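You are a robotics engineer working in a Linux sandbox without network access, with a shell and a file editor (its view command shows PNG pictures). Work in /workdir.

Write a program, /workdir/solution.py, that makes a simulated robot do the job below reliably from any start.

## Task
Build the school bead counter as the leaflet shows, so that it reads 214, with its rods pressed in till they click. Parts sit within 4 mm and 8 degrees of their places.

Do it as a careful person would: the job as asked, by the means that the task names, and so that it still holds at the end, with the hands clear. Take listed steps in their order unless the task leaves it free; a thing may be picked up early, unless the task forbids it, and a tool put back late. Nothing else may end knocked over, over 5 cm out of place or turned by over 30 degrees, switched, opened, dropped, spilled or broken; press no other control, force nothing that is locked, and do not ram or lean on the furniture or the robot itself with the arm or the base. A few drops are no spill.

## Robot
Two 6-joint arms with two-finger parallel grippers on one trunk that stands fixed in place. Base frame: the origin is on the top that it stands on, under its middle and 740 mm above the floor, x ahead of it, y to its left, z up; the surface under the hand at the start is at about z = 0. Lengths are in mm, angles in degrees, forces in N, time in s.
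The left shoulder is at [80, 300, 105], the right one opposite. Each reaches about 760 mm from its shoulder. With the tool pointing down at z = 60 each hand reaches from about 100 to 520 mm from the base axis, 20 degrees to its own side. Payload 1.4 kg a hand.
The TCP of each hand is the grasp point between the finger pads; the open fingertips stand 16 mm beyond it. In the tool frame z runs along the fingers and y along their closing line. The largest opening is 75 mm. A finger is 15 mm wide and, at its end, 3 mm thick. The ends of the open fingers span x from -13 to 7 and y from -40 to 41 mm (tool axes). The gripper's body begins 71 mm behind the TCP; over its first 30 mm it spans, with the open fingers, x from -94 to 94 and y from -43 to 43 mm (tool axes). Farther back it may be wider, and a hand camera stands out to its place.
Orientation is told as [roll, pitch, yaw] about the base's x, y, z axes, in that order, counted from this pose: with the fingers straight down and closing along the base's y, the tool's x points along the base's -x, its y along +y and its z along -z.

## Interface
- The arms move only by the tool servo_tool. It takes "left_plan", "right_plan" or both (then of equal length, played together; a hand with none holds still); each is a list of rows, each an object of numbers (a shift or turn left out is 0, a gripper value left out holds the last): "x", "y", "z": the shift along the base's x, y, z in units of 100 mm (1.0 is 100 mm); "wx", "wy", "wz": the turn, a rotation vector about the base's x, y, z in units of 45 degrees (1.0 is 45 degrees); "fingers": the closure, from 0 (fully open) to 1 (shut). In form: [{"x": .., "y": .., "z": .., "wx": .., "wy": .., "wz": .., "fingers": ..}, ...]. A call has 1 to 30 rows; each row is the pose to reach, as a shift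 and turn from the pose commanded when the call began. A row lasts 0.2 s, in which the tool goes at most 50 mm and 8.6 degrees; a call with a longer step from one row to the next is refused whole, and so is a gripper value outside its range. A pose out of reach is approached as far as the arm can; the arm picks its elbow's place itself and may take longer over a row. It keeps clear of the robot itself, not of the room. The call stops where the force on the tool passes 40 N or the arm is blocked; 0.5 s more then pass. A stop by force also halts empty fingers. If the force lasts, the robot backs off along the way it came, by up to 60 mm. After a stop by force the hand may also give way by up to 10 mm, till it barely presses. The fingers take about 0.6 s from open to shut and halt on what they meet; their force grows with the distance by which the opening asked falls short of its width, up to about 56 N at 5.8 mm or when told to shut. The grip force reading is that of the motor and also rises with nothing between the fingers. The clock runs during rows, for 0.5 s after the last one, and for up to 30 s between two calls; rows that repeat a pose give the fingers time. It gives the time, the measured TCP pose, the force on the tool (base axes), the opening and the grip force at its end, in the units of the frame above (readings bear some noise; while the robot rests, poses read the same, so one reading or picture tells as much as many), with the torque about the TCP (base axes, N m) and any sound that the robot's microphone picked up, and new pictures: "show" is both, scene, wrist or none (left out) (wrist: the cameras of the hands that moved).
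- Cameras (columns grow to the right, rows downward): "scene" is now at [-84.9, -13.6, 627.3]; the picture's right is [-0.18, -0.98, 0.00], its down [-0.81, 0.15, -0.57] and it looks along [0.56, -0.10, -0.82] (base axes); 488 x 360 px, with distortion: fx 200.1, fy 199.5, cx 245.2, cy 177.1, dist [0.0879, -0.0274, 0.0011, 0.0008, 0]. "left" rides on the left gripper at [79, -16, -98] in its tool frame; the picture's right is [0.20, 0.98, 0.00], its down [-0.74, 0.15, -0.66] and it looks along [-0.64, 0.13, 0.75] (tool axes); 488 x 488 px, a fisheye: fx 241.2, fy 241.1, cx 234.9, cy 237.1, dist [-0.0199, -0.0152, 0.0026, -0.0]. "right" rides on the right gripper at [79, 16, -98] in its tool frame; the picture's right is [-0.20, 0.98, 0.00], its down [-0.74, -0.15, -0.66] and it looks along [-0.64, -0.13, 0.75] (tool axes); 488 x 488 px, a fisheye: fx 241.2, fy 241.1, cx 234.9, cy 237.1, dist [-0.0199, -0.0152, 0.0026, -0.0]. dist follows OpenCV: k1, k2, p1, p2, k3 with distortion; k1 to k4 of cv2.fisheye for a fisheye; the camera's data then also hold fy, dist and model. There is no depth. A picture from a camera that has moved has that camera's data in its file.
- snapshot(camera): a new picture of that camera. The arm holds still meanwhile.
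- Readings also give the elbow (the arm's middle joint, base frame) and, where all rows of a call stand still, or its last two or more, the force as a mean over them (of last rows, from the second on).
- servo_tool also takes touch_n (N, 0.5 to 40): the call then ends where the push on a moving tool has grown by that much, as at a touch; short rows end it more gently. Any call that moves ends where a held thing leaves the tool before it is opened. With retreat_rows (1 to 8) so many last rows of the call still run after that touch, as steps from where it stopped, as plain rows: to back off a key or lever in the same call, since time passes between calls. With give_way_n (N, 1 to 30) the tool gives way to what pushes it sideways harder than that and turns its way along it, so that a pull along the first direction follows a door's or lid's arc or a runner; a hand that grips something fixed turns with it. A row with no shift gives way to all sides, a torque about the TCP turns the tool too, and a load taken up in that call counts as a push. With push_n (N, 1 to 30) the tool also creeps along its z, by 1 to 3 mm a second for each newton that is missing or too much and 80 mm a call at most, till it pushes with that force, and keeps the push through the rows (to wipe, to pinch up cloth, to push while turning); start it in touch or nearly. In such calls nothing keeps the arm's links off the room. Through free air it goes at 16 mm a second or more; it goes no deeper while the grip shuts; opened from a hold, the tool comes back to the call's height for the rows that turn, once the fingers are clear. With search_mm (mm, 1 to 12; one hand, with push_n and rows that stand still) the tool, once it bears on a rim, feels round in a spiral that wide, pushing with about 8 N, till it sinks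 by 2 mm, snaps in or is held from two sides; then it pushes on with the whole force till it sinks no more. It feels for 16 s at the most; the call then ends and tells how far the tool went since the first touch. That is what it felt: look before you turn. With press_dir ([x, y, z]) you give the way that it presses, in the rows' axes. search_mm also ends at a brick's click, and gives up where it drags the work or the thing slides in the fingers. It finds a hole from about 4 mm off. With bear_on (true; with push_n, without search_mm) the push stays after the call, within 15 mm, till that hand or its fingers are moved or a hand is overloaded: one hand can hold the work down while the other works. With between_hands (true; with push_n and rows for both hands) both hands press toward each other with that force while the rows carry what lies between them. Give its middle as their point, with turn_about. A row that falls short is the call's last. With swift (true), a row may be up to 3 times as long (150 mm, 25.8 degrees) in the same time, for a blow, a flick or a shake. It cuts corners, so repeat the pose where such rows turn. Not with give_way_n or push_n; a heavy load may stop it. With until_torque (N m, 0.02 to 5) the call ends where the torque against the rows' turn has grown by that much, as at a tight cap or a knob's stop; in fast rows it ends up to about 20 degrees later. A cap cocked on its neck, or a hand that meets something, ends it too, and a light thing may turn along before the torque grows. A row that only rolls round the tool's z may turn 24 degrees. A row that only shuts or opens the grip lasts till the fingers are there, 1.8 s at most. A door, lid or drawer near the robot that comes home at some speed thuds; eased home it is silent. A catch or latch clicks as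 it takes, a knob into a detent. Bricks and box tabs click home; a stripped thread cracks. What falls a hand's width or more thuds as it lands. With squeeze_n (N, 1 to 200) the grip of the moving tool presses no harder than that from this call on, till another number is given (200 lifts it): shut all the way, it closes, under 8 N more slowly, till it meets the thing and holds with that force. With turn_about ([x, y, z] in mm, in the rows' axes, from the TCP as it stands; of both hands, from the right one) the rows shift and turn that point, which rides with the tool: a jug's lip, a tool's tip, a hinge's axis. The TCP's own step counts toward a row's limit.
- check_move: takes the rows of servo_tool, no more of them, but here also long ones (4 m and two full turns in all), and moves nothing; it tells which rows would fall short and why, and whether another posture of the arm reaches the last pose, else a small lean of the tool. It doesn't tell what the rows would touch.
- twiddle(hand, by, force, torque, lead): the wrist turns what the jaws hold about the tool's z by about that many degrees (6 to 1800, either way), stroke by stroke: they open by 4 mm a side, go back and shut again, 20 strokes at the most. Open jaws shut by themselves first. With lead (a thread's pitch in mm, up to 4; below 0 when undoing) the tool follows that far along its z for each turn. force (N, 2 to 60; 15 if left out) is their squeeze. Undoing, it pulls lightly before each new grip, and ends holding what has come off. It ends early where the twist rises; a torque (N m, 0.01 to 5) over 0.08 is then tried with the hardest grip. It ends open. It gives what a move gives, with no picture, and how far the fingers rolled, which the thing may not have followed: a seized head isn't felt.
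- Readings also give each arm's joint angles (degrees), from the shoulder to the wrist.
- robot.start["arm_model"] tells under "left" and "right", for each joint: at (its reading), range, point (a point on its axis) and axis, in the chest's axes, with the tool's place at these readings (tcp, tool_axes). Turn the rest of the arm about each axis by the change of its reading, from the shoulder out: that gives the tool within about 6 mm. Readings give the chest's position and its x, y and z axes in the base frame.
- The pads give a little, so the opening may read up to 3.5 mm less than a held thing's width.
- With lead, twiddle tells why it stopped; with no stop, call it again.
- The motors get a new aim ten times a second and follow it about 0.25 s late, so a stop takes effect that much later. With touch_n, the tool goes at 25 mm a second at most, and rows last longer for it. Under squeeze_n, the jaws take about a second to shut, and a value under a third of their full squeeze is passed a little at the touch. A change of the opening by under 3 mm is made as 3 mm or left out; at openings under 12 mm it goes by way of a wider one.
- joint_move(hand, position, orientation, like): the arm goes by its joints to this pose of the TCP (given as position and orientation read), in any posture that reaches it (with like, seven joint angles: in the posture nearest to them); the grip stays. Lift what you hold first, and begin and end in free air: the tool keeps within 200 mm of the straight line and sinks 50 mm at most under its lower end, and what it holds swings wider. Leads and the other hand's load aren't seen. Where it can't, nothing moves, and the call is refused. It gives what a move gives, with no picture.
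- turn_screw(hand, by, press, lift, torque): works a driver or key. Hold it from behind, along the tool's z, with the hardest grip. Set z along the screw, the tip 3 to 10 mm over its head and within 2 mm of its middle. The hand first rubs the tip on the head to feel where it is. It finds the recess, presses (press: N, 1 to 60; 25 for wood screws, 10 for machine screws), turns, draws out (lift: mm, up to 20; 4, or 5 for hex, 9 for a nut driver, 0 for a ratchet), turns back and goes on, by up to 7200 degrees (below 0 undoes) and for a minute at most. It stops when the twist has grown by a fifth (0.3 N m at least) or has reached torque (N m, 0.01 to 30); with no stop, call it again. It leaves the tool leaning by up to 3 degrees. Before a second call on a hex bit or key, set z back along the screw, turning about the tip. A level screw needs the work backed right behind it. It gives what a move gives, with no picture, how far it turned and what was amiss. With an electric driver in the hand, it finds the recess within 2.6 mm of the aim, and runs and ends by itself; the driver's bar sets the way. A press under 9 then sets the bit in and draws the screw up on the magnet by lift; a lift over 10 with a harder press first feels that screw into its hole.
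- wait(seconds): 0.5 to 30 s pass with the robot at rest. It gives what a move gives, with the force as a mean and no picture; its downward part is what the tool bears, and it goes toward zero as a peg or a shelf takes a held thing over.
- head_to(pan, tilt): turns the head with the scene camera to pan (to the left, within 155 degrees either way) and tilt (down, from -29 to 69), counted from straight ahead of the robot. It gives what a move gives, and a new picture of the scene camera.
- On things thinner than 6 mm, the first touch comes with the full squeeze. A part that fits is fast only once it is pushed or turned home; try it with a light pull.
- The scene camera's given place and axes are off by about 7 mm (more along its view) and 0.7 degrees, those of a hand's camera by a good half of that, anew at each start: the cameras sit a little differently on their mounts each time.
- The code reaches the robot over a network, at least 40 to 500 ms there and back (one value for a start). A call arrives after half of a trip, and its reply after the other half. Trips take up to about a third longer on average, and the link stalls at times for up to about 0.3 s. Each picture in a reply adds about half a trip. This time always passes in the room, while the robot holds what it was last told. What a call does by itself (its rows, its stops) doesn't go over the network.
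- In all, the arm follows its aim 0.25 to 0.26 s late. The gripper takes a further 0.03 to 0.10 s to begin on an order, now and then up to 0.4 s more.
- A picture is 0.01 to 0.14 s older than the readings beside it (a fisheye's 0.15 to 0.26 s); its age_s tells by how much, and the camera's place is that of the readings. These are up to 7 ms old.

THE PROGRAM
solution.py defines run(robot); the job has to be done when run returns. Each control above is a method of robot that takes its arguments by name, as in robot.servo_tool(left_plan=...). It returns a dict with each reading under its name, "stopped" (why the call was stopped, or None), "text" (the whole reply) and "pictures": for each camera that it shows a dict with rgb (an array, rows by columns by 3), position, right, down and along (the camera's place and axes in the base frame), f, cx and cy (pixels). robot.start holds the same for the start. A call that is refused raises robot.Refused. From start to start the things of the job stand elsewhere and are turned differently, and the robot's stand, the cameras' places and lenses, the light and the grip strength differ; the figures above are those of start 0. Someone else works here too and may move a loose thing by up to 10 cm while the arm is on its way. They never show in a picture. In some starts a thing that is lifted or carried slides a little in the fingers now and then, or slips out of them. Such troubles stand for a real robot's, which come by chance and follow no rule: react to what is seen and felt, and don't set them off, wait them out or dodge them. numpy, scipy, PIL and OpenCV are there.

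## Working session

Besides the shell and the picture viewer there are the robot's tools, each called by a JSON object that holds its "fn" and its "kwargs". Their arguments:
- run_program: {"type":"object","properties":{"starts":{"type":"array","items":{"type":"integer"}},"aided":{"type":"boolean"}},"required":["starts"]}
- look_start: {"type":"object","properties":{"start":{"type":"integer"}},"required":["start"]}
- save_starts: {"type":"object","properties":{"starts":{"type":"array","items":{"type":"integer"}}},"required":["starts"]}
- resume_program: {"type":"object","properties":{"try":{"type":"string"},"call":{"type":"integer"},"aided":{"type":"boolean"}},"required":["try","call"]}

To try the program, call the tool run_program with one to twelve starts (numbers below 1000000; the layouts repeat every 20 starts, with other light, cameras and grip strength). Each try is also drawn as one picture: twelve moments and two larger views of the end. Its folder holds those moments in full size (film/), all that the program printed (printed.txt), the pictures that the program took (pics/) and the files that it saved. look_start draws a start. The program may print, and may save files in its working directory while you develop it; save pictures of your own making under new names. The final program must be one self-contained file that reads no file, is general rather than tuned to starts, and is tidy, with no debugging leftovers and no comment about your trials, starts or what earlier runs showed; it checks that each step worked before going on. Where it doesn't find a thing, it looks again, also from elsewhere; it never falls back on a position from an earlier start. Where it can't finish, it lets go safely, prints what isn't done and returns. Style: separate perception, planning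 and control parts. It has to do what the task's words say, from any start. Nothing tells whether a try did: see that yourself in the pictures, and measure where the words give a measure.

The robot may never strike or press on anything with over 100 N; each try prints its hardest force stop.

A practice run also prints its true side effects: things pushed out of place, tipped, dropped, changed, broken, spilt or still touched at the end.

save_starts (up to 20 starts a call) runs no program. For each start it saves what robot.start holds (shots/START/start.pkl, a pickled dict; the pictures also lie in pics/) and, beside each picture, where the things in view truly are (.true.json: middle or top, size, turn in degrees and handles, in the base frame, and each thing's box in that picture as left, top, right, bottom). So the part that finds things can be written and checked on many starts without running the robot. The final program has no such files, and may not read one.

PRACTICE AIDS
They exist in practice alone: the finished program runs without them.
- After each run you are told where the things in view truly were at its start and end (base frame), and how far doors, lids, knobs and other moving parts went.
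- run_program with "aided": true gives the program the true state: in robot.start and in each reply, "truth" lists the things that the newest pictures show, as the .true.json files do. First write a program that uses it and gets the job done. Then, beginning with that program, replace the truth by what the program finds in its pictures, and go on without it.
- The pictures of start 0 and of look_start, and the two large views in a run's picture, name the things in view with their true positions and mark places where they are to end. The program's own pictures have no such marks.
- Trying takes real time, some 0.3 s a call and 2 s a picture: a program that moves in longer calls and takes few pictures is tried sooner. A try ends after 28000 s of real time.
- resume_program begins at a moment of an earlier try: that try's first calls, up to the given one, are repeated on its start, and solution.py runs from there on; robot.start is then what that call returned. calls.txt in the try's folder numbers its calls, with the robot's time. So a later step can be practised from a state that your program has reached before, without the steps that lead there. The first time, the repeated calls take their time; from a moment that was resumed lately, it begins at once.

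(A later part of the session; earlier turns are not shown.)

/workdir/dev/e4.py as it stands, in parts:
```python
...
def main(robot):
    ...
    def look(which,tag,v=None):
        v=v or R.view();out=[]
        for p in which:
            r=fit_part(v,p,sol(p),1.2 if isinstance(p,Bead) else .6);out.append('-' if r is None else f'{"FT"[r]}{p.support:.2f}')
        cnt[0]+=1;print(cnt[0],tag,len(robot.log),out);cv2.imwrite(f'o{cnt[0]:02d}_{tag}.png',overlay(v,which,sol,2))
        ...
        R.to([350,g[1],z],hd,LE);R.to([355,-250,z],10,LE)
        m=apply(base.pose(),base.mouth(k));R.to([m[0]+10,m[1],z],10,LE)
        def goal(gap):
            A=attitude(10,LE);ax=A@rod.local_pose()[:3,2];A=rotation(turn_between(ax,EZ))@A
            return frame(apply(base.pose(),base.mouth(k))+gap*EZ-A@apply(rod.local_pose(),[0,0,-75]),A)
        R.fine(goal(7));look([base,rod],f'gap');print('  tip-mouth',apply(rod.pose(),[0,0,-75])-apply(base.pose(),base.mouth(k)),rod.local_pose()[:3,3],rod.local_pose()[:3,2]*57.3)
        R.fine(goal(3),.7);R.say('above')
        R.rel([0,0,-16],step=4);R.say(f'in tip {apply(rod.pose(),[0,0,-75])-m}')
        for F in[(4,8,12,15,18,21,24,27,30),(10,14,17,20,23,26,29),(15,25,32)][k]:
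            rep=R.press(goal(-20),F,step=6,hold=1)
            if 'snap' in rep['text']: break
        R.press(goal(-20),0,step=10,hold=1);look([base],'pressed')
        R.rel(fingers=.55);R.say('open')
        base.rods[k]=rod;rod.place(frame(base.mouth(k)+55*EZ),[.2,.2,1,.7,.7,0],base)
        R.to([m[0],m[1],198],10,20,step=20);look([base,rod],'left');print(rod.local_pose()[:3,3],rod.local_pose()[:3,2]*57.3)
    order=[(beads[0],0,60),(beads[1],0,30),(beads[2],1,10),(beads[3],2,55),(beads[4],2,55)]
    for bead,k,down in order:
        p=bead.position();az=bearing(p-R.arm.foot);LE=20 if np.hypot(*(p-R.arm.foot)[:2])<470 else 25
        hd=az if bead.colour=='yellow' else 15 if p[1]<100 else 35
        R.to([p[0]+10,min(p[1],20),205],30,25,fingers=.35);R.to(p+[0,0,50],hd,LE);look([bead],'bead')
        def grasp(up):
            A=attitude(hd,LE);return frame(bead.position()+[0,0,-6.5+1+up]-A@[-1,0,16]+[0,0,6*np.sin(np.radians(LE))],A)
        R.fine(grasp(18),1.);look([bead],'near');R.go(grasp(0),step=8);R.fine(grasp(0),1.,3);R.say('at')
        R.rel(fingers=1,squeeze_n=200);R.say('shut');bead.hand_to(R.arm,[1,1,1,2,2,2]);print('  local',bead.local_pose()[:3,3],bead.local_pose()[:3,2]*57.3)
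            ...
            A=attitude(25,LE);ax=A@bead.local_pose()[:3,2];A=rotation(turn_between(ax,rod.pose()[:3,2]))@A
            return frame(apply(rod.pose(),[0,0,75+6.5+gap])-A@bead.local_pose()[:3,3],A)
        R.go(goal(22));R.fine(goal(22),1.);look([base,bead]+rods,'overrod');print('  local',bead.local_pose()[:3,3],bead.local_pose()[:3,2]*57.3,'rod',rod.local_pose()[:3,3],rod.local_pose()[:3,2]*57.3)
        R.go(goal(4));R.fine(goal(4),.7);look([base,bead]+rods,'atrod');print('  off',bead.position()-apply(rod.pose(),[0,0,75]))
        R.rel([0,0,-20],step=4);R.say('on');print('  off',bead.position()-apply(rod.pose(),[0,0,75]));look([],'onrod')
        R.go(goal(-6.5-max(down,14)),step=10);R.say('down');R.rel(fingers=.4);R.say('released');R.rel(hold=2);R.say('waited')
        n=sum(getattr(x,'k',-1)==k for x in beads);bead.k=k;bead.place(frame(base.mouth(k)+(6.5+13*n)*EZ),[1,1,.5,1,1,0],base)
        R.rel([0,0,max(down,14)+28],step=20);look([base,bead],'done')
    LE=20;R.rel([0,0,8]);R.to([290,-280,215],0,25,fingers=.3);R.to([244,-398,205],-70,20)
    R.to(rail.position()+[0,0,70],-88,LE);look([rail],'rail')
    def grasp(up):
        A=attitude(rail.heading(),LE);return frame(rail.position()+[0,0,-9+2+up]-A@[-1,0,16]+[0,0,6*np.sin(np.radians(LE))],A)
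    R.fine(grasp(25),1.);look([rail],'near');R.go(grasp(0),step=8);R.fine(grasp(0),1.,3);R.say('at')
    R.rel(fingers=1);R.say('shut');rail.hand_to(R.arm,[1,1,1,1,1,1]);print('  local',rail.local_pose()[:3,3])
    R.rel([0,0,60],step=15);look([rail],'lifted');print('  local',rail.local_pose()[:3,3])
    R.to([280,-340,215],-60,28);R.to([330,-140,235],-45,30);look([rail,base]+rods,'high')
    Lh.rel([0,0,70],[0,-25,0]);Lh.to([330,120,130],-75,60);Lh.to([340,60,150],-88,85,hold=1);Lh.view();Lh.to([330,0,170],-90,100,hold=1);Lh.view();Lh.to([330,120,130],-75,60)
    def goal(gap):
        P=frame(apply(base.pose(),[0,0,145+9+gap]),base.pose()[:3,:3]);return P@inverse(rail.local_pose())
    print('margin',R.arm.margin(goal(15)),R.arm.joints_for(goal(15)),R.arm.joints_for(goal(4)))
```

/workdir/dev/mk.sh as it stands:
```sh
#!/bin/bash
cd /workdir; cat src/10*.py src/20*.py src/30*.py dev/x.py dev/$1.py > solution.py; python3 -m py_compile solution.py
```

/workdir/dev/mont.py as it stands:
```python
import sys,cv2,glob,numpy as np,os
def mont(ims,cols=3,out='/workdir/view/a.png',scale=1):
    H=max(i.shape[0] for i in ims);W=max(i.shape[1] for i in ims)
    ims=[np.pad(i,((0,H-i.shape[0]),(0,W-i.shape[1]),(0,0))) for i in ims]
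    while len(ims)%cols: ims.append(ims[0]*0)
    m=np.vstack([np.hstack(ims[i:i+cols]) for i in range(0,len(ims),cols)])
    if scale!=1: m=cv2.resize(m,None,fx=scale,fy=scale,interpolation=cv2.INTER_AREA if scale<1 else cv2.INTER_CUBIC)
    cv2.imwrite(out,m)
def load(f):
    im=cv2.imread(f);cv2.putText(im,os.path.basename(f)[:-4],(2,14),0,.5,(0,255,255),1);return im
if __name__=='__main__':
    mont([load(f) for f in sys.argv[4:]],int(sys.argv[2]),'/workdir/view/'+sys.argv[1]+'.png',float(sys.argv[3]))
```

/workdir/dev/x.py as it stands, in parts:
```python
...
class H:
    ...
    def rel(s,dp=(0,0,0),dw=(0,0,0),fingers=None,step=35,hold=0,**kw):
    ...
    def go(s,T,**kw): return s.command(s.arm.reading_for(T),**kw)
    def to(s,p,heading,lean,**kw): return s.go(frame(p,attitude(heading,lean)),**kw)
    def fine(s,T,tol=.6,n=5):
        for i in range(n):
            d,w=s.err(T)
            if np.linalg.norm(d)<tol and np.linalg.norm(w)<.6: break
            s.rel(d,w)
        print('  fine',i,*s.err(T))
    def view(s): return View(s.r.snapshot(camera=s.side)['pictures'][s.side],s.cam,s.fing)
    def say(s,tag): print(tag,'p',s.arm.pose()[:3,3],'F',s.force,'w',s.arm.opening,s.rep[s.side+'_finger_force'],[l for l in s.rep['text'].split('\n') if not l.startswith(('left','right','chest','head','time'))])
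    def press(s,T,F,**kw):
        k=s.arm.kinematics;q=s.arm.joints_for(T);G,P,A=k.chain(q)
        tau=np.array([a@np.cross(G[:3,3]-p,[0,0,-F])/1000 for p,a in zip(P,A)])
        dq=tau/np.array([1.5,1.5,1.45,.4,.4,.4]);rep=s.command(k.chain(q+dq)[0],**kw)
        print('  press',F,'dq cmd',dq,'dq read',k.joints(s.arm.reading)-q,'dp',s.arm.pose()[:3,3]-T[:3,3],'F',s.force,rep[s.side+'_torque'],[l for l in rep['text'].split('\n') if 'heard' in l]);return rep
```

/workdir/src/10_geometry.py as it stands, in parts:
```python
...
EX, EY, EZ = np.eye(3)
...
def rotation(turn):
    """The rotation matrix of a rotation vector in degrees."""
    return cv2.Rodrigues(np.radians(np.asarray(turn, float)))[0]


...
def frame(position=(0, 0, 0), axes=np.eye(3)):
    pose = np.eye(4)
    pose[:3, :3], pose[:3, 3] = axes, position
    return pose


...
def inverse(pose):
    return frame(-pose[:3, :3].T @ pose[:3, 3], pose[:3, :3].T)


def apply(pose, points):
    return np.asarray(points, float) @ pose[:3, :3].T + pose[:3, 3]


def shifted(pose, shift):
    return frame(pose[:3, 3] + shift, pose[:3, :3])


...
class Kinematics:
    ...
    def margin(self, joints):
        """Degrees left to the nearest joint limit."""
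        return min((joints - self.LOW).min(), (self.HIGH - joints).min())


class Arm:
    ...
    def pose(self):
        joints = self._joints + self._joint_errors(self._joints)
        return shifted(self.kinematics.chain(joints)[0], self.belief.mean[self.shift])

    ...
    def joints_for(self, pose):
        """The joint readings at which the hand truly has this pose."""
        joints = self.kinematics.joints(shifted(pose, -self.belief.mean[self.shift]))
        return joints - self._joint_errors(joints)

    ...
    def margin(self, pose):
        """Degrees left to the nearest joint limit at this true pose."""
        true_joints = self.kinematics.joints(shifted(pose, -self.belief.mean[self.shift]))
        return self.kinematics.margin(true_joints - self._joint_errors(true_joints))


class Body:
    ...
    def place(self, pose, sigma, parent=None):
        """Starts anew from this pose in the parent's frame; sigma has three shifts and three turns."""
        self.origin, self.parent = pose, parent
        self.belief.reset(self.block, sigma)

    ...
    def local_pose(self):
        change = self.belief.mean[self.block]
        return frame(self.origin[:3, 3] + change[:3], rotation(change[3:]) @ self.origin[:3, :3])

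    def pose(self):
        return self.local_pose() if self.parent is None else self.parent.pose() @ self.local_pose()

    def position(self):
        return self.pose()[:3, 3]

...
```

```bash
cd /workdir/runs/006_start14; sed -n 7,125p printed.txt | cut -c1-230; python3 ../../dev/mont.py a 4 0.41 o14* o15* o16* o17* o18* o19* o20* o21* o22* o23* o24* o25* o26* o27* o28* o31*
```

```text
4 over 12 ['T0.98', 'T1.00', 'T0.64', 'T0.80', 'T0.81']
  fine 2 [ 0.2 -0.2  0.9] [-0.  -0.1 -0. ]
5 lifted 18 ['T0.98', 'T0.73']
[ 9.8  0.3 43.1] [-13.5  -0.4 -55.7]
  fine 3 [ 0.1 -0.1  0.6] [ 0.   0.  -0.1]
6 gap 25 ['T1.00', 'T0.57']
  tip-mouth [1.  0.2 6.6] [ 9.5  0.2 43.2] [-13.7  -0.4 -55.6]
  fine 2 [-0.1 -0.1  0.5] [-0.1  0.1 -0. ]
above p [277.3 -81.5 151.6] F [-0.1  0.4  0.4] w 8.7 50.7 []
in tip [ 0.3  0.3 -7.5] p [276.8 -82.  141.7] F [-0.9 -0.3  0.9] w 8.7 51.3 []
  press 4 dq cmd [ 0.   0.8  0.8  0.3 -0.1  0. ] dq read [-0.2 -0.7 -0.3  0.5  0.1  0.1] dp [-0.7 -1.2  4.9] F [-0.5 -0.7  8.1] [-0.11, 0.02, 0.04] []
  press 8 dq cmd [ 0.   1.6  1.5  0.5 -0.1  0.1] dq read [-0.  -0.5 -0.3  0.4  0.1  0.1] dp [-0.6 -0.9  3.6] F [-0.1  1.2  9.7] [0.04, 0.03, -0.01] []
  press 12 dq cmd [ 0.   2.4  2.3  0.8 -0.2  0.1] dq read [ 0.   0.1 -0.2  0.2  0.1 -0. ] dp [-0.7  0.1 -0.1] F [1.  0.1 8.3] [0.03, -0.03, 0.02] []
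  press 15 dq cmd [ 0.   3.   2.9  1.  -0.2  0.1] dq read [ 0.   0.   0.4 -0.3  0.1  0.1] dp [-1.  -0.3 -2.2] F [-0.3  0.8 12.9] [-0.04, 0.03, 0.02] ['heard: snap']
  press 0 dq cmd [0. 0. 0. 0. 0. 0.] dq read [-0.   0.   0.1 -0.2  0.   0.1] dp [ 0.1  0.1 -0.4] F [ 0.7  0.5 -0.2] [0.03, 0.0, -0.01] []
7 pressed 34 ['T0.98']
open p [277.8 -81.3 128.8] F [-0.4 -0.1  0.6] w 33.7 0.0 []
8 left 37 ['T1.00', 'T0.79']
[-60.1   0.1  69.3] [-0.2 -0.2 57.3]
9 over 39 ['T0.85', 'T0.97', 'T0.83', 'T0.90']
  fine 1 [-0.5 -0.1  0.4] [ 0.1 -0.   0.2]
10 lifted 44 ['T1.00', 'T0.76']
[10.4  0.5 42.5] [-13.   -0.  -55.8]
  fine 4 [-0.6 -0.1 -0.9] [-0.2  0.2  0.1]
11 gap 53 ['T1.00', 'T0.55']
  tip-mouth [1.  1.5 8. ] [10.3  0.5 42.6] [-13.   -0.1 -55.8]
  fine 4 [-0.7  0.1  0.4] [0.2 0.2 0. ]
above p [ 282.9 -142.1  151.3] F [-0.1 -1.6 -0.5] w 8.7 51.2 []
in tip [ 0.1  0.1 -7.4] p [ 282.  -142.2  141.4] F [0.9 1.4 3.1] w 8.7 50.5 []
  press 10 dq cmd [ 0.   1.7  1.9  0.6 -0.2  0.1] dq read [ 0.1 -0.6 -0.3  0.5 -0.  -0.1] dp [-1.4 -1.   3.6] F [-1.   1.3 11.9] [0.01, 0.07, -0.04] []
  press 14 dq cmd [ 0.   2.4  2.7  0.9 -0.3  0.1] dq read [ 0.1 -0.   0.3 -0.2 -0.  -0.1] dp [-0.9 -0.1 -1.5] F [-0.3  0.3 13.8] [0.07, 0.07, 0.01] ['heard: snap']
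  press 0 dq cmd [0. 0. 0. 0. 0. 0.] dq read [ 0.1 -0.  -0.  -0.  -0.  -0. ] dp [-0.2  0.2  0.1] F [0.5 1.1 0. ] [0.04, -0.01, -0.01] []
12 pressed 63 ['T1.00']
open p [ 282.5 -141.6  128.8] F [-0.2 -0.8 -0.9] w 33.7 0.0 []
13 left 66 ['T1.00', 'T0.65']
[-0.2  0.1 70.8] [ 0.1  0.5 57.3]
14 over 68 ['T0.85', 'T1.00', 'T0.89']
  fine 4 [ 0.5  0.3 -0.4] [ 0.2 -0.1  0.1]
15 lifted 76 ['T1.00', 'T0.83']
[ 9.8  0.4 44.8] [-13.1  -0.1 -55.8]
  fine 4 [ 0.2 -0.2  0.5] [ 0.1 -0.1 -0. ]
16 gap 85 ['T1.00', 'T0.69']
  tip-mouth [-0.5  0.5  6.6] [ 9.7  0.4 44.9] [-13.3  -0.1 -55.7]
  fine 1 [0.1 0.5 0. ] [-0.3  0.1  0.2]
above p [ 284.4 -202.3  153.8] F [0.4 0.3 1.2] w 8.7 51.2 []
in tip [ 0.6  0.  -7.5] p [ 283.7 -202.5  143.4] F [0.  0.8 3.1] w 8.7 51.5 []
  press 15 dq cmd [ 0.   2.3  2.9  1.  -0.2  0.1] dq read [-0.   0.1  0.3 -0.1 -0.  -0.1] dp [-0.6 -0.4 -1.7] F [-0.5 -0.2 13.9] [0.03, 0.04, -0.03] ['heard: snap']
  press 0 dq cmd [0. 0. 0. 0. 0. 0.] dq read [ 0.   0.1 -0.  -0.1 -0.1 -0.1] dp [ 0.4  0.1 -0.3] F [-0.8  0.2  1.1] [0.04, 0.0, 0.03] []
17 pressed 90 ['T1.00']
open p [ 285.2 -201.3  130.6] F [-0.1 -0.4  0.8] w 33.7 0.1 []
18 left 93 ['T1.00', 'T0.71']
[59.7  0.  70.1] [ 0.1  0.1 57.3]
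19 bead 96 ['T0.79']
  fine 2 [ 0.1 -0.5 -0. ] [ 0.  -0.1  0.1]
20 near 99 ['T0.75']
  fine 2 [ 0.5  0.2 -1.2] [-0.  -0.  -0.1]
at p [228.2  50.   22.9] F [-1.  -0.1  3.3] w 48.5 0.1 []
shut p [229.   51.1  22.8] F [-1.3 -0.1  2.4] w 32.1 51.2 []
  local [-1.4 -0.7 13.6] [-19.6   0.3 -53.8]
  fine 2 [-0.   0.9  0.1] [-0.   0.2  0.1]
21 overrod 110 ['T1.00', 'T0.60', 'T0.85', 'T0.85', 'T0.82']
  local [-1.7 -0.2 13.5] [-19.9   0.4 -53.7] rod [-60.1   0.1  68.9] [-0.   0.3 57.3]
  fine 1 [-0.3 -0.1  0.1] [-0.1  0.1 -0.2]
22 atrod 113 ['T1.00', 'T0.60', 'T0.82', 'T0.91', 'T0.86']
  off [-0.1  0.4 10.3]
on p [273.4 -83.1 161.5] F [0.  0.9 0.5] w 32.1 50.8 []
  off [-0.4  0.9 -9.3]
23 onrod 115 []
down p [272.7 -84.3 110.5] F [-0.7  0.4 -0.2] w 32.1 51.1 []
released p [272.6 -84.3 110.5] F [-1.1 -0.4 -0.3] w 45.2 0.2 []
waited p [272.6 -84.3 110.5] F [-0.2 -0.1 -0.8] w 45.2 0.0 []
24 done 120 ['T1.00', 'T1.00']
25 bead 123 ['F0.00']
  fine 2 [ 0.6 -0.6  0.2] [-0.   0.2  0. ]
26 near 126 ['F0.00']
  fine 2 [ 0.6 -0.2 -1.9] [-0.2 -0.3 -0. ]
at p [227.9 143.6  23.3] F [-1.4 -1.7  3.4] w 49.1 0.0 []
shut p [228.6 146.7  23.3] F [-0.2 -0.8  3.3] w 0.0 38.1 []
  local [ 0.1 -2.6 14.1] [-24.3   0.5 -51.9]
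  fine 2 [ 0.2 -0.1  0.1] [-0.2 -0.2 -0.1]
27 overrod 137 ['T1.00', 'F0.00', 'T0.76', 'T0.80', 'T0.86']
  local [ 0.1 -2.6 14.1] [-24.3   0.5 -51.9] rod [-60.1   0.3  68.4] [-0.   0.5 57.3]
  fine 4 [-0.3 -0.2 -0.1] [-0.  0. -0.]
28 atrod 144 ['T0.99', 'F0.00', 'T0.74', 'T0.81', 'T0.88']
  off [ 0.2  0.7 11.1]
on p [277.8 -76.7 177.3] F [-0.8  0.2  6.5] w 0.0 37.7 []
  off [4.7 5.4 6.4]
29 onrod 146 []
down p [282.1 -72.  175.2] F [-2.4 -2.3 12.7] w 0.0 38.3 []
released p [289.8 -61.7 178.3] F [-1.9  1.1 12.7] w 45.2 0.0 []
waited p [289.8 -61.7 178.2] F [-1.7 -0.2 12.5] w 45.2 0.1 []
30 done 151 ['T1.00', 'F0.21']
31 bead 154 ['T0.69']
  fine 4 [ 0.4  0.4 -0.4] [ 0.   0.1 -0.2]
32 near 159 ['T0.71']
  fine 2 [ 1.1 -0.  -0.5] [ 0.1 -0.2 -0. ]
at p [174.5 168.8  18. ] F [-0.2 -1.3  1.6] w 48.5 0.3 []
shut p [174.7 168.8  18. ] F [-0.3 -0.9  1.7] w 33.0 50.5 []
  local [-2.5 -0.9 13.8] [-24.    0.2 -52. ]
  fine 2 [-0.4  0.1 -0.7] [-0.2  0.1  0. ]
33 overrod 170 ['T1.00', 'T0.50', 'T0.96', 'T0.58', 'T0.65']
  local [-2.6 -0.3 13.9] [-24.1   0.5 -52. ] rod [-0.1  0.1 70.6] [ 0.2 -0.1 57.3]
  fine 3 [-0.3  0.5  0.1] [ 0. -0.  0.]
34 atrod 175 ['T1.00', 'T0.54', 'T0.91', 'T0.60', 'T0.67']
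  off [ 0.2 -0.6 10.2]
on p [ 275.9 -145.   163.2] F [-0.4  0.3  0.2] w 33.0 50.8 []
  off [ 0.2 -0.2 -8.9]
35 onrod 177 []
down p [ 275.7 -145.2  157.1] F [-0.1  0.6 -0.2] w 33.0 50.6 []
released p [ 274.8 -145.9  156.8] F [-0.6 -0.5  0. ] w 44.9 0.1 ['heard: thud']
waited p [ 274.8 -145.9  156.8] F [0.  0.3 0.7] w 44.9 0.1 []
36 done 182 ['T1.00', 'T0.98']
37 bead 185 ['F0.06']
  fine 1 [0.2 0.4 0.3] [ 0.  -0.3  0.2]
38 near 187 ['F0.04']
  fine 2 [-1.2 -2.2 -6.5] [-0.6  0.3 -0.4]
at p [286.6  28.5  28. ] F [-2.6 -5.3 13. ] w 48.6 0.0 []
shut p [288.8  33.2  27.2] F [-0.7 -0.2 12.5] w 32.0 51.1 []
  local [ 4.7 -5.9 16. ] [-21.1   1.  -53.3]
```

```bash
cd /workdir/runs/006_start14; python3 ../../dev/mont.py a 4 0.41 o18* o19* o20* o21* o22* o23* o24* o25* o31* o33* o34* o37*; cat calls.txt | sed -n 92,124p | cut -c1-150
```

```text
92 96.8 s snapshot
93 99.2 s servo_tool
94 100.8 s servo_tool
95 100.9 s snapshot
96 101.9 s servo_tool
97 102.7 s servo_tool
98 102.8 s snapshot
99 104.0 s servo_tool
100 104.8 s servo_tool
101 105.6 s servo_tool
102 106.4 s servo_tool
103 108.0 s servo_tool
104 109.2 s servo_tool
105 110.8 s servo_tool
106 112.2 s servo_tool
107 113.0 s servo_tool
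108 113.8 s servo_tool
109 113.9 s snapshot
110 115.1 s servo_tool
111 115.9 s servo_tool
112 116.0 s snapshot
113 118.0 s servo_tool
114 118.1 s snapshot
115 120.1 s servo_tool
116 121.1 s servo_tool
117 122.3 s servo_tool
118 123.9 s servo_tool
119 124.0 s snapshot
120 125.6 s servo_tool
121 127.7 s servo_tool
122 128.0 s snapshot
123 129.0 s servo_tool
124 129.8 s servo_tool
```

View /workdir/view/a.png

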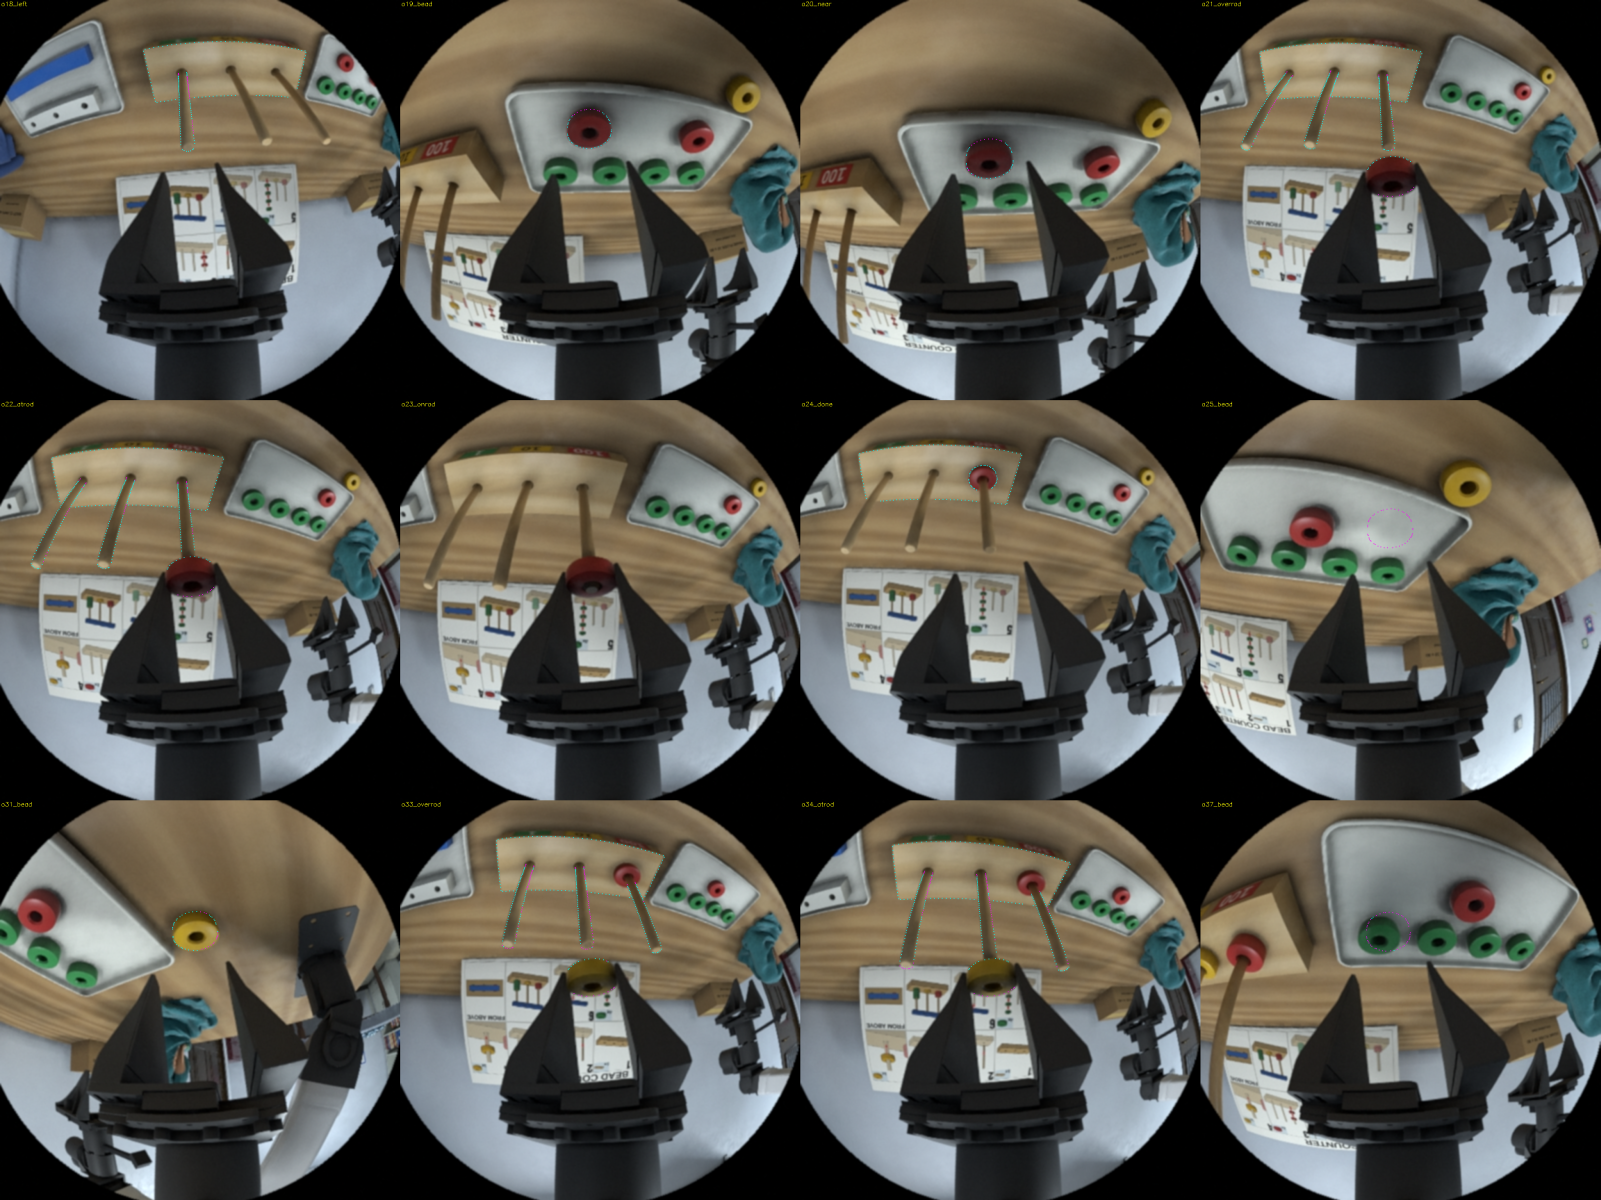

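```bash
cd /workdir/runs/006_start14; ls pics | tail -8; python3 ../../dev/mont.py a 3 0.55 o49* o50* o51* o52*;  python3 ../../dev/mont.py b 2 1.6 $(ls pics/*left*.png | tail -2)
```

```text
291_right.json
291_right.png
294_right.json
294_right.png
299_left.json
299_left.png
301_left.json
301_left.png
```

View /workdir/view/a.png

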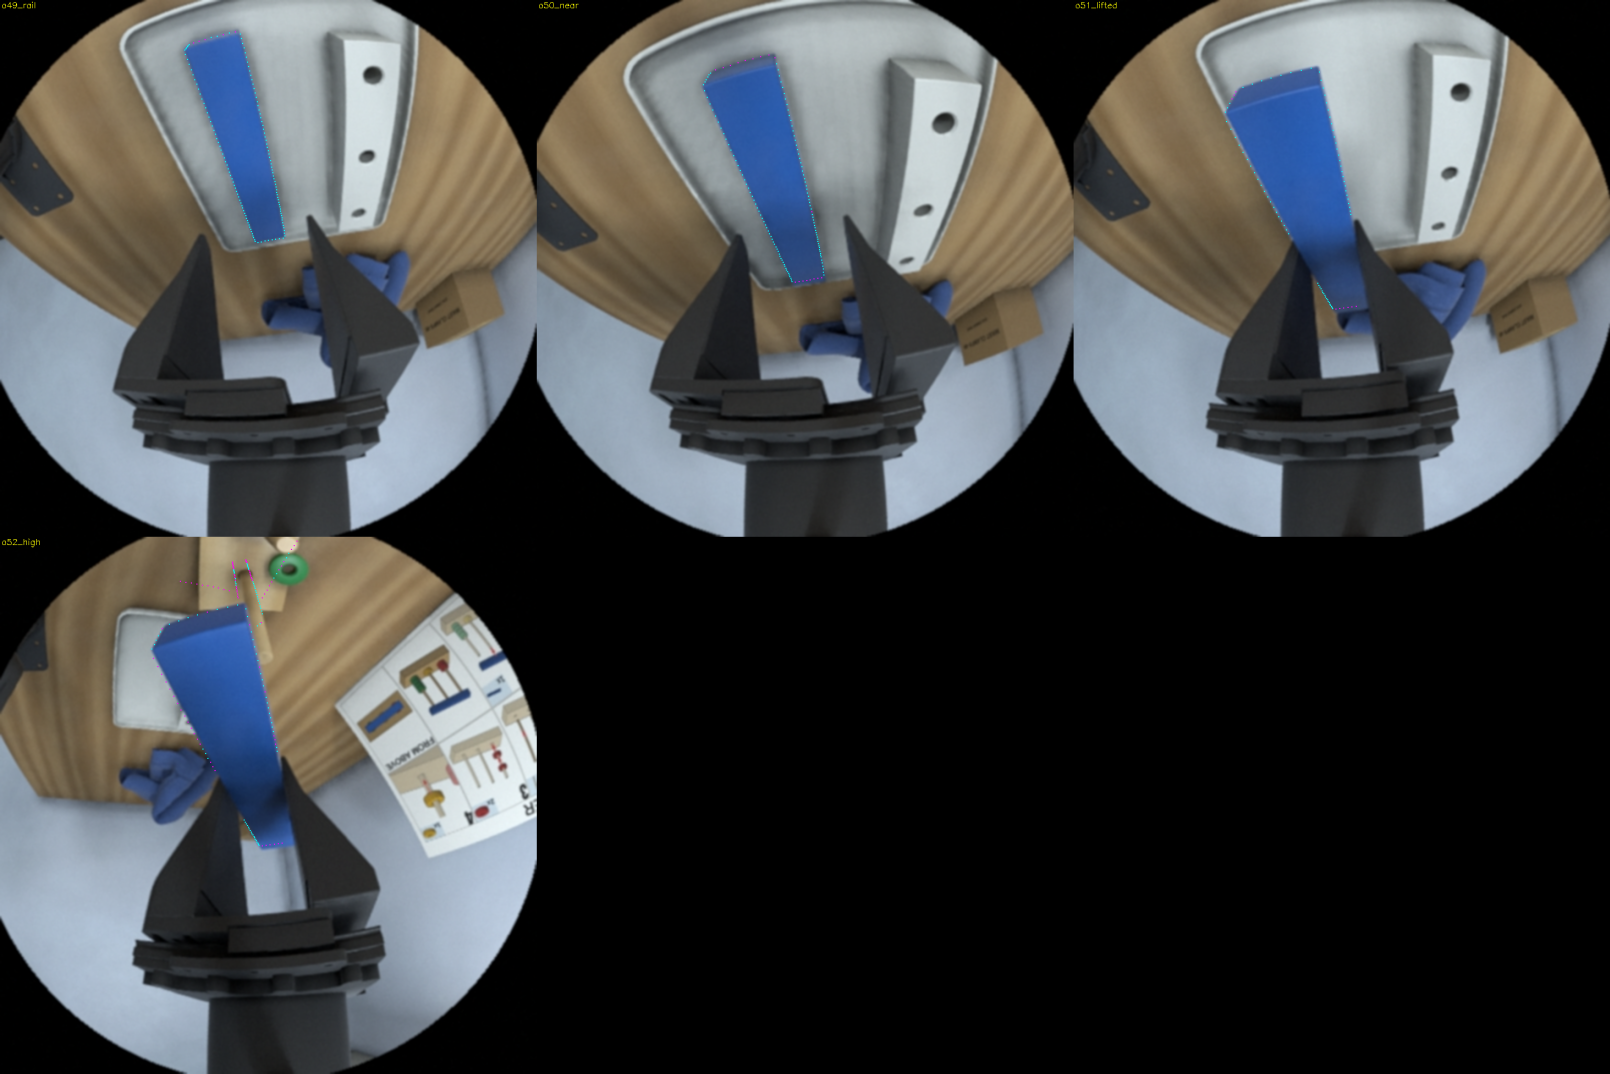

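View /workdir/view/b.png

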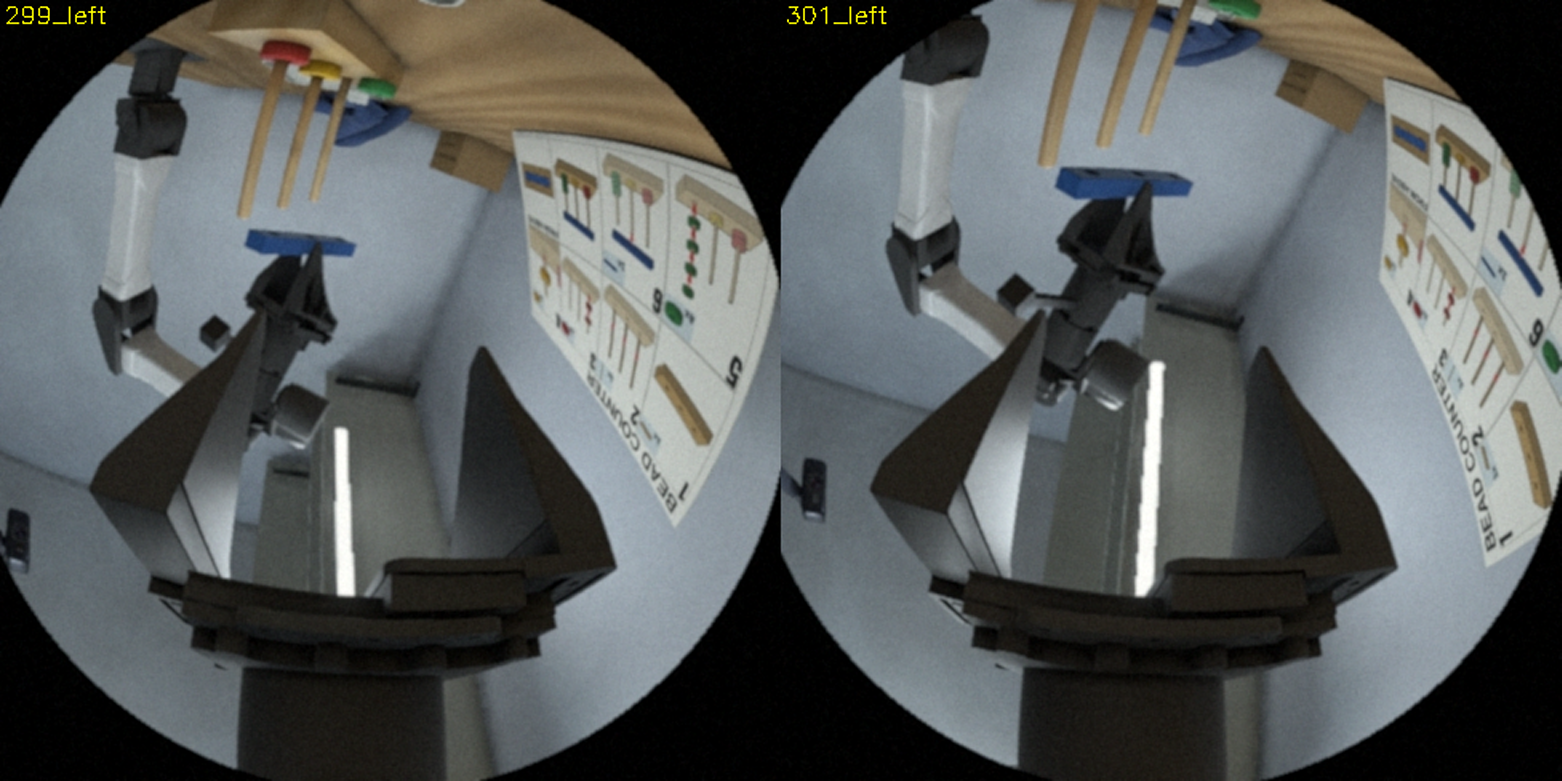

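```bash
cd /workdir; python3 - <<'EOF'
s=open('/workdir/dev/e4.py').read()
a=s.index("    order=[(beads[0]");b=s.index("    LE=20;R.rel([0,0,8])")
s=s[:a]+s[b:]
s=s.replace("[(4,8,12,15,18,21,24,27,30),(10,14,17,20,23,26,29),(15,25,32)][k]","(17,25,32)")
s=s[:s.index("    R.to([280,-340,215],-60,28)")]+'''    R.to([290,-350,200],-20,25);R.to([330,-240,215],30,30)
    def goal(gap):
        P=frame(apply(base.pose(),[0,0,145+9+gap]),base.pose()[:3,:3]@rotation(EZ*180));return P@inverse(rail.local_pose())
    print('margin',R.arm.margin(goal(15)),R.arm.joints_for(goal(15)),R.arm.joints_for(goal(4)))
    R.go(shifted(goal(15),[45,0,0]));look([base,rail]+rods,'beside');print('  local',rail.local_pose()[:3,3])
    R.go(shifted(goal(15),[-35,0,0]));look([base,rail]+rods,'beside');print('  local',rail.local_pose()[:3,3])
    R.go(goal(12));look([base,rail]+rods,'over');print('  local',rail.local_pose()[:3,3])
    Lh.rel([0,0,70],[0,-25,0]);Lh.to([400,120,130],-75,60);Lh.to([420,0,130],-125,85,hold=1)
    R.fine(goal(3),.6);look([base,rail]+rods,'at');Lh.view();inb=lambda:apply(inverse(base.pose()),rail.position())
    print(inb())
    for i in range(7):
        R.rel([0,0,-2.5]);R.say(f'down {inb()}')
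    Lh.view();z=inb()[2]-154
    for F in(5,9,13,17,21,26):
        rep=R.press(goal(-10),F,step=6,hold=1);print(inb())
        if 'snap' in rep['text']: break
    R.press(goal(inb()[2]-154),0,step=10,hold=1);print(inb());Lh.view()
    R.rel(fingers=.3);R.say('open');R.rel([0,0,25]);rail.place(frame([0,0,144]),[1,1,4,1,1,1],base);look([base,rail],'end');print(rail.local_pose());Lh.view()
'''
open('/workdir/dev/e5.py','w').write(s)
EOF
dev/mk.sh e5
```

```text
(no output)
```

{"fn": "run_program", "kwargs": {"starts": [14], "aided": true}}

```text
start 14: the program ran to its end; ended at 139 s after 127 calls; force stops 0; side effects: none; picture: runs/007_start14/film.png
truly, at the start (base frame, mm): bead counter base middle [282.0, -141.0, 15.0], turned -87.0 degrees; red bead middle [235.0, 148.0, 11.0], turned -90.0 degrees; red bead middle [235.0, 52.0, 11.0], turned -90.0 degrees; yellow bead middle [178.0, 176.0, 7.0], turned 161.0 degrees; green bead middle [291.0, 172.0, 11.0], turned -90.0 degrees; green bead middle [291.0, 124.0, 11.0], turned -90.0 degrees; green bead middle [291.0, 76.0, 11.0], turned -90.0 degrees; green bead middle [291.0, 28.0, 11.0], turned -90.0 degrees; blue top rail middle [244.0, -398.0, 13.0], turned -88.0 degrees; wooden counter rod middle [314.0, -340.0, 81.0], turned -88.0 degrees; wooden counter rod middle [316.0, -395.0, 81.0], turned -88.0 degrees; wooden counter rod middle [318.0, -450.0, 81.0], turned -88.0 degrees; teal t-shirt middle [327.0, 369.0, 37.0], its own corners (two of the hem, then the upper outer ends) [[327.0, 289.0, 2.0], [316.0, 363.0, 1.0], [421.0, 418.0, 1.0], [244.0, 315.0, 1.0]], the middle of its top edge [341.0, 453.0, 5.0], 19% lying open; white rod tray middle [276.0, -397.0, 15.0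], turned -88.0 degrees; bead counter leaflet middle [617.0, -149.0, 133.0], turned -88.0 degrees; white bead tray middle [263.0, 100.0, 7.0], turned -90.0 degrees
truly, at the end (base frame, mm): bead counter base middle [282.0, -141.0, 15.0], turned -87.0 degrees; red bead middle [235.0, 148.0, 11.0], turned -90.0 degrees; red bead middle [235.0, 52.0, 11.0], turned -90.0 degrees; yellow bead middle [178.0, 176.0, 7.0], turned 161.0 degrees; green bead middle [291.0, 172.0, 11.0], turned -90.0 degrees; green bead middle [291.0, 124.0, 11.0], turned -90.0 degrees; green bead middle [291.0, 76.0, 11.0], turned -90.0 degrees; green bead middle [291.0, 28.0, 11.0], turned -90.0 degrees; blue top rail middle [284.0, -142.0, 159.0], turned 93.0 degrees; wooden counter rod middle [279.0, -81.0, 85.0], turned -75.0 degrees; wooden counter rod middle [283.0, -141.0, 85.0], turned -75.0 degrees; wooden counter rod middle [286.0, -201.0, 85.0], turned -75.0 degrees; white bead tray middle [263.0, 100.0, 7.0], turned -90.0 degrees; bead counter leaflet middle [617.0, -149.0, 133.0], turned -88.0 degrees; white rod tray middle [276.0, -397.0, 15.0], turned -88.0 degrees; teal t-shirt middle [327.0, 369.0, 37.0], its own corners (two of the hem, then the upper outer ends) [[327.0, 289.0, 2.0], [316.0, 363.0, 1.0], [421.0, 418.0, 1.0], [244.0, 315.0, 1.0]], the middle of its top edge [341.0, 453.0, 5.0], 19% lying open
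[-0.8 -0.1  5.3] w 25.3 50.9 []
  local [-1.6 -1.5 12.4]
21 lifted 93 ['T0.86']
  local [-2.4 -1.  12.9]
margin 8.808342961897665 [32.  -5.2 92.4 79.2 19.6 58.6] [32.  -5.8 95.5 76.7 19.6 58.6]
22 beside 97 ['T1.00', 'T0.64', 'T0.92', 'T0.83', 'T0.83']
  local [-2.6 -0.6 12. ]
23 beside 99 ['-', 'T0.51', '-', 'T0.93', 'T0.86']
  local [-2.6 -0.5 12. ]
24 over 101 ['T1.00', 'F0.45', '-', '-', 'T0.78']
  local [-2.6 -0.5 12. ]
  fine 2 [0.5 0.  0.3] [-0.1  0.   0. ]
25 at 107 ['T1.00', 'F0.44', '-', '-', 'T0.53']
[  0.3  -0.3 156.6]
down [  0.1  -0.1 153.8] p [ 282.3 -147.9  179.2] F [ 0.3  1.2 -0.5] w 25.3 50.5 []
down [ -0.    0.3 151.8] p [ 282.7 -147.7  177.2] F [ 0.3 -0.1  1.3] w 25.3 50.7 []
down [  0.    0.1 149.4] p [ 282.5 -147.8  174.8] F [0.7 0.3 0.5] w 25.3 50.9 []
down [  0.1   0.3 147.6] p [ 282.6 -147.8  173. ] F [ 0.5 -0.4  0.2] w 25.3 51.4 []
down [ -0.    0.  144.2] p [ 282.3 -147.8  169.6] F [0.5 0.6 0.7] w 25.3 50.7 []
down [ -0.2   0.6 143.9] p [ 282.9 -147.6  169.3] F [1.3 0.9 1.8] w 25.3 51.0 []
down [ -0.3   0.5 144. ] p [ 282.7 -147.5  169.3] F [0.9 0.5 4.9] w 25.3 51.1 []
  press 5 dq cmd [ 0.   0.8  1.   0.4 -0.2 -0. ] dq read [-0.1 -0.   0.2 -0.2 -0.1 -0. ] dp [ 0.3 -0.2 -0.7] F [-0.3 -0.1  4.4] [0.11, -0.04, 0.0] []
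[  0.3   0.3 143.3]
  press 9 dq cmd [ 0.   1.5  1.7  0.7 -0.4 -0. ] dq read [ 0.2  0.2  0.  -0.1 -0.1 -0.2] dp [ 0.3  0.3 -1. ] F [ 0.1 -0.1  8.4] [0.19, 0.0, 0.0] []
[ -0.2   0.3 143. ]
  press 13 dq cmd [ 0.   2.2  2.5  1.  -0.6 -0. ] dq read [-0.   0.1  0.3 -0.2 -0.1  0. ] dp [-0.1 -0.1 -1.7] F [-0.5 -0.3 11.6] [0.01, 0.03, -0.02] []
[  0.1  -0.1 142.3]
  press 17 dq cmd [ 0.   2.9  3.3  1.3 -0.8 -0. ] dq read [-0.   0.1  0.4 -0.2 -0.   0. ] dp [-0.4 -0.2 -2. ] F [-0.2 -0.7 16.6] [-0.07, 0.01, 0.02] []
[  0.2  -0.4 141.9]
  press 21 dq cmd [ 0.   3.6  4.   1.6 -1.  -0. ] dq read [-0.1  0.2  0.4 -0.2  0.  -0. ] dp [-0.4 -0.1 -2.4] F [-0.2 -0.6 17.8] [-0.06, -0.02, -0.01] []
[  0.1  -0.5 141.6]
  press 26 dq cmd [ 0.   4.4  5.   2.  -1.3 -0. ] dq read [ 0.1  0.4  0.8 -0.2  0.   0. ] dp [-1.3 -0.7 -5.2] F [ 0.5  0.4 22.8] [-0.09, 0.03, -0.02] []
[  0.7  -1.5 138.8]
  press 0 dq cmd [0. 0. 0. 0. 0. 0.] dq read [ 0.1  0.2 -1.3  0.8 -0.  -0. ] dp [1.  0.9 5. ] F [ 0.1 -0.1  3.2] [-0.16, 0.04, 0.01] []
[ -0.8   1.1 143.8]
open p [ 281.5 -148.6  165.9] F [-0.1 -0.2  0.7] w 52.4 0.0 []
26 end 127 ['T1.00', 'T0.69']
[[  1.    0.    0.    0. ]
 [ -0.    1.   -0.    1.2]
 [ -0.    0.    1.  144. ]
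 [  0.    0.    0.    1. ]]
```

```bash
cd /workdir/runs/007_start14; python3 ../../dev/mont.py a 3 0.6 o20* o21* o22* o23* o25* o26*
```

```text
(no output)
```

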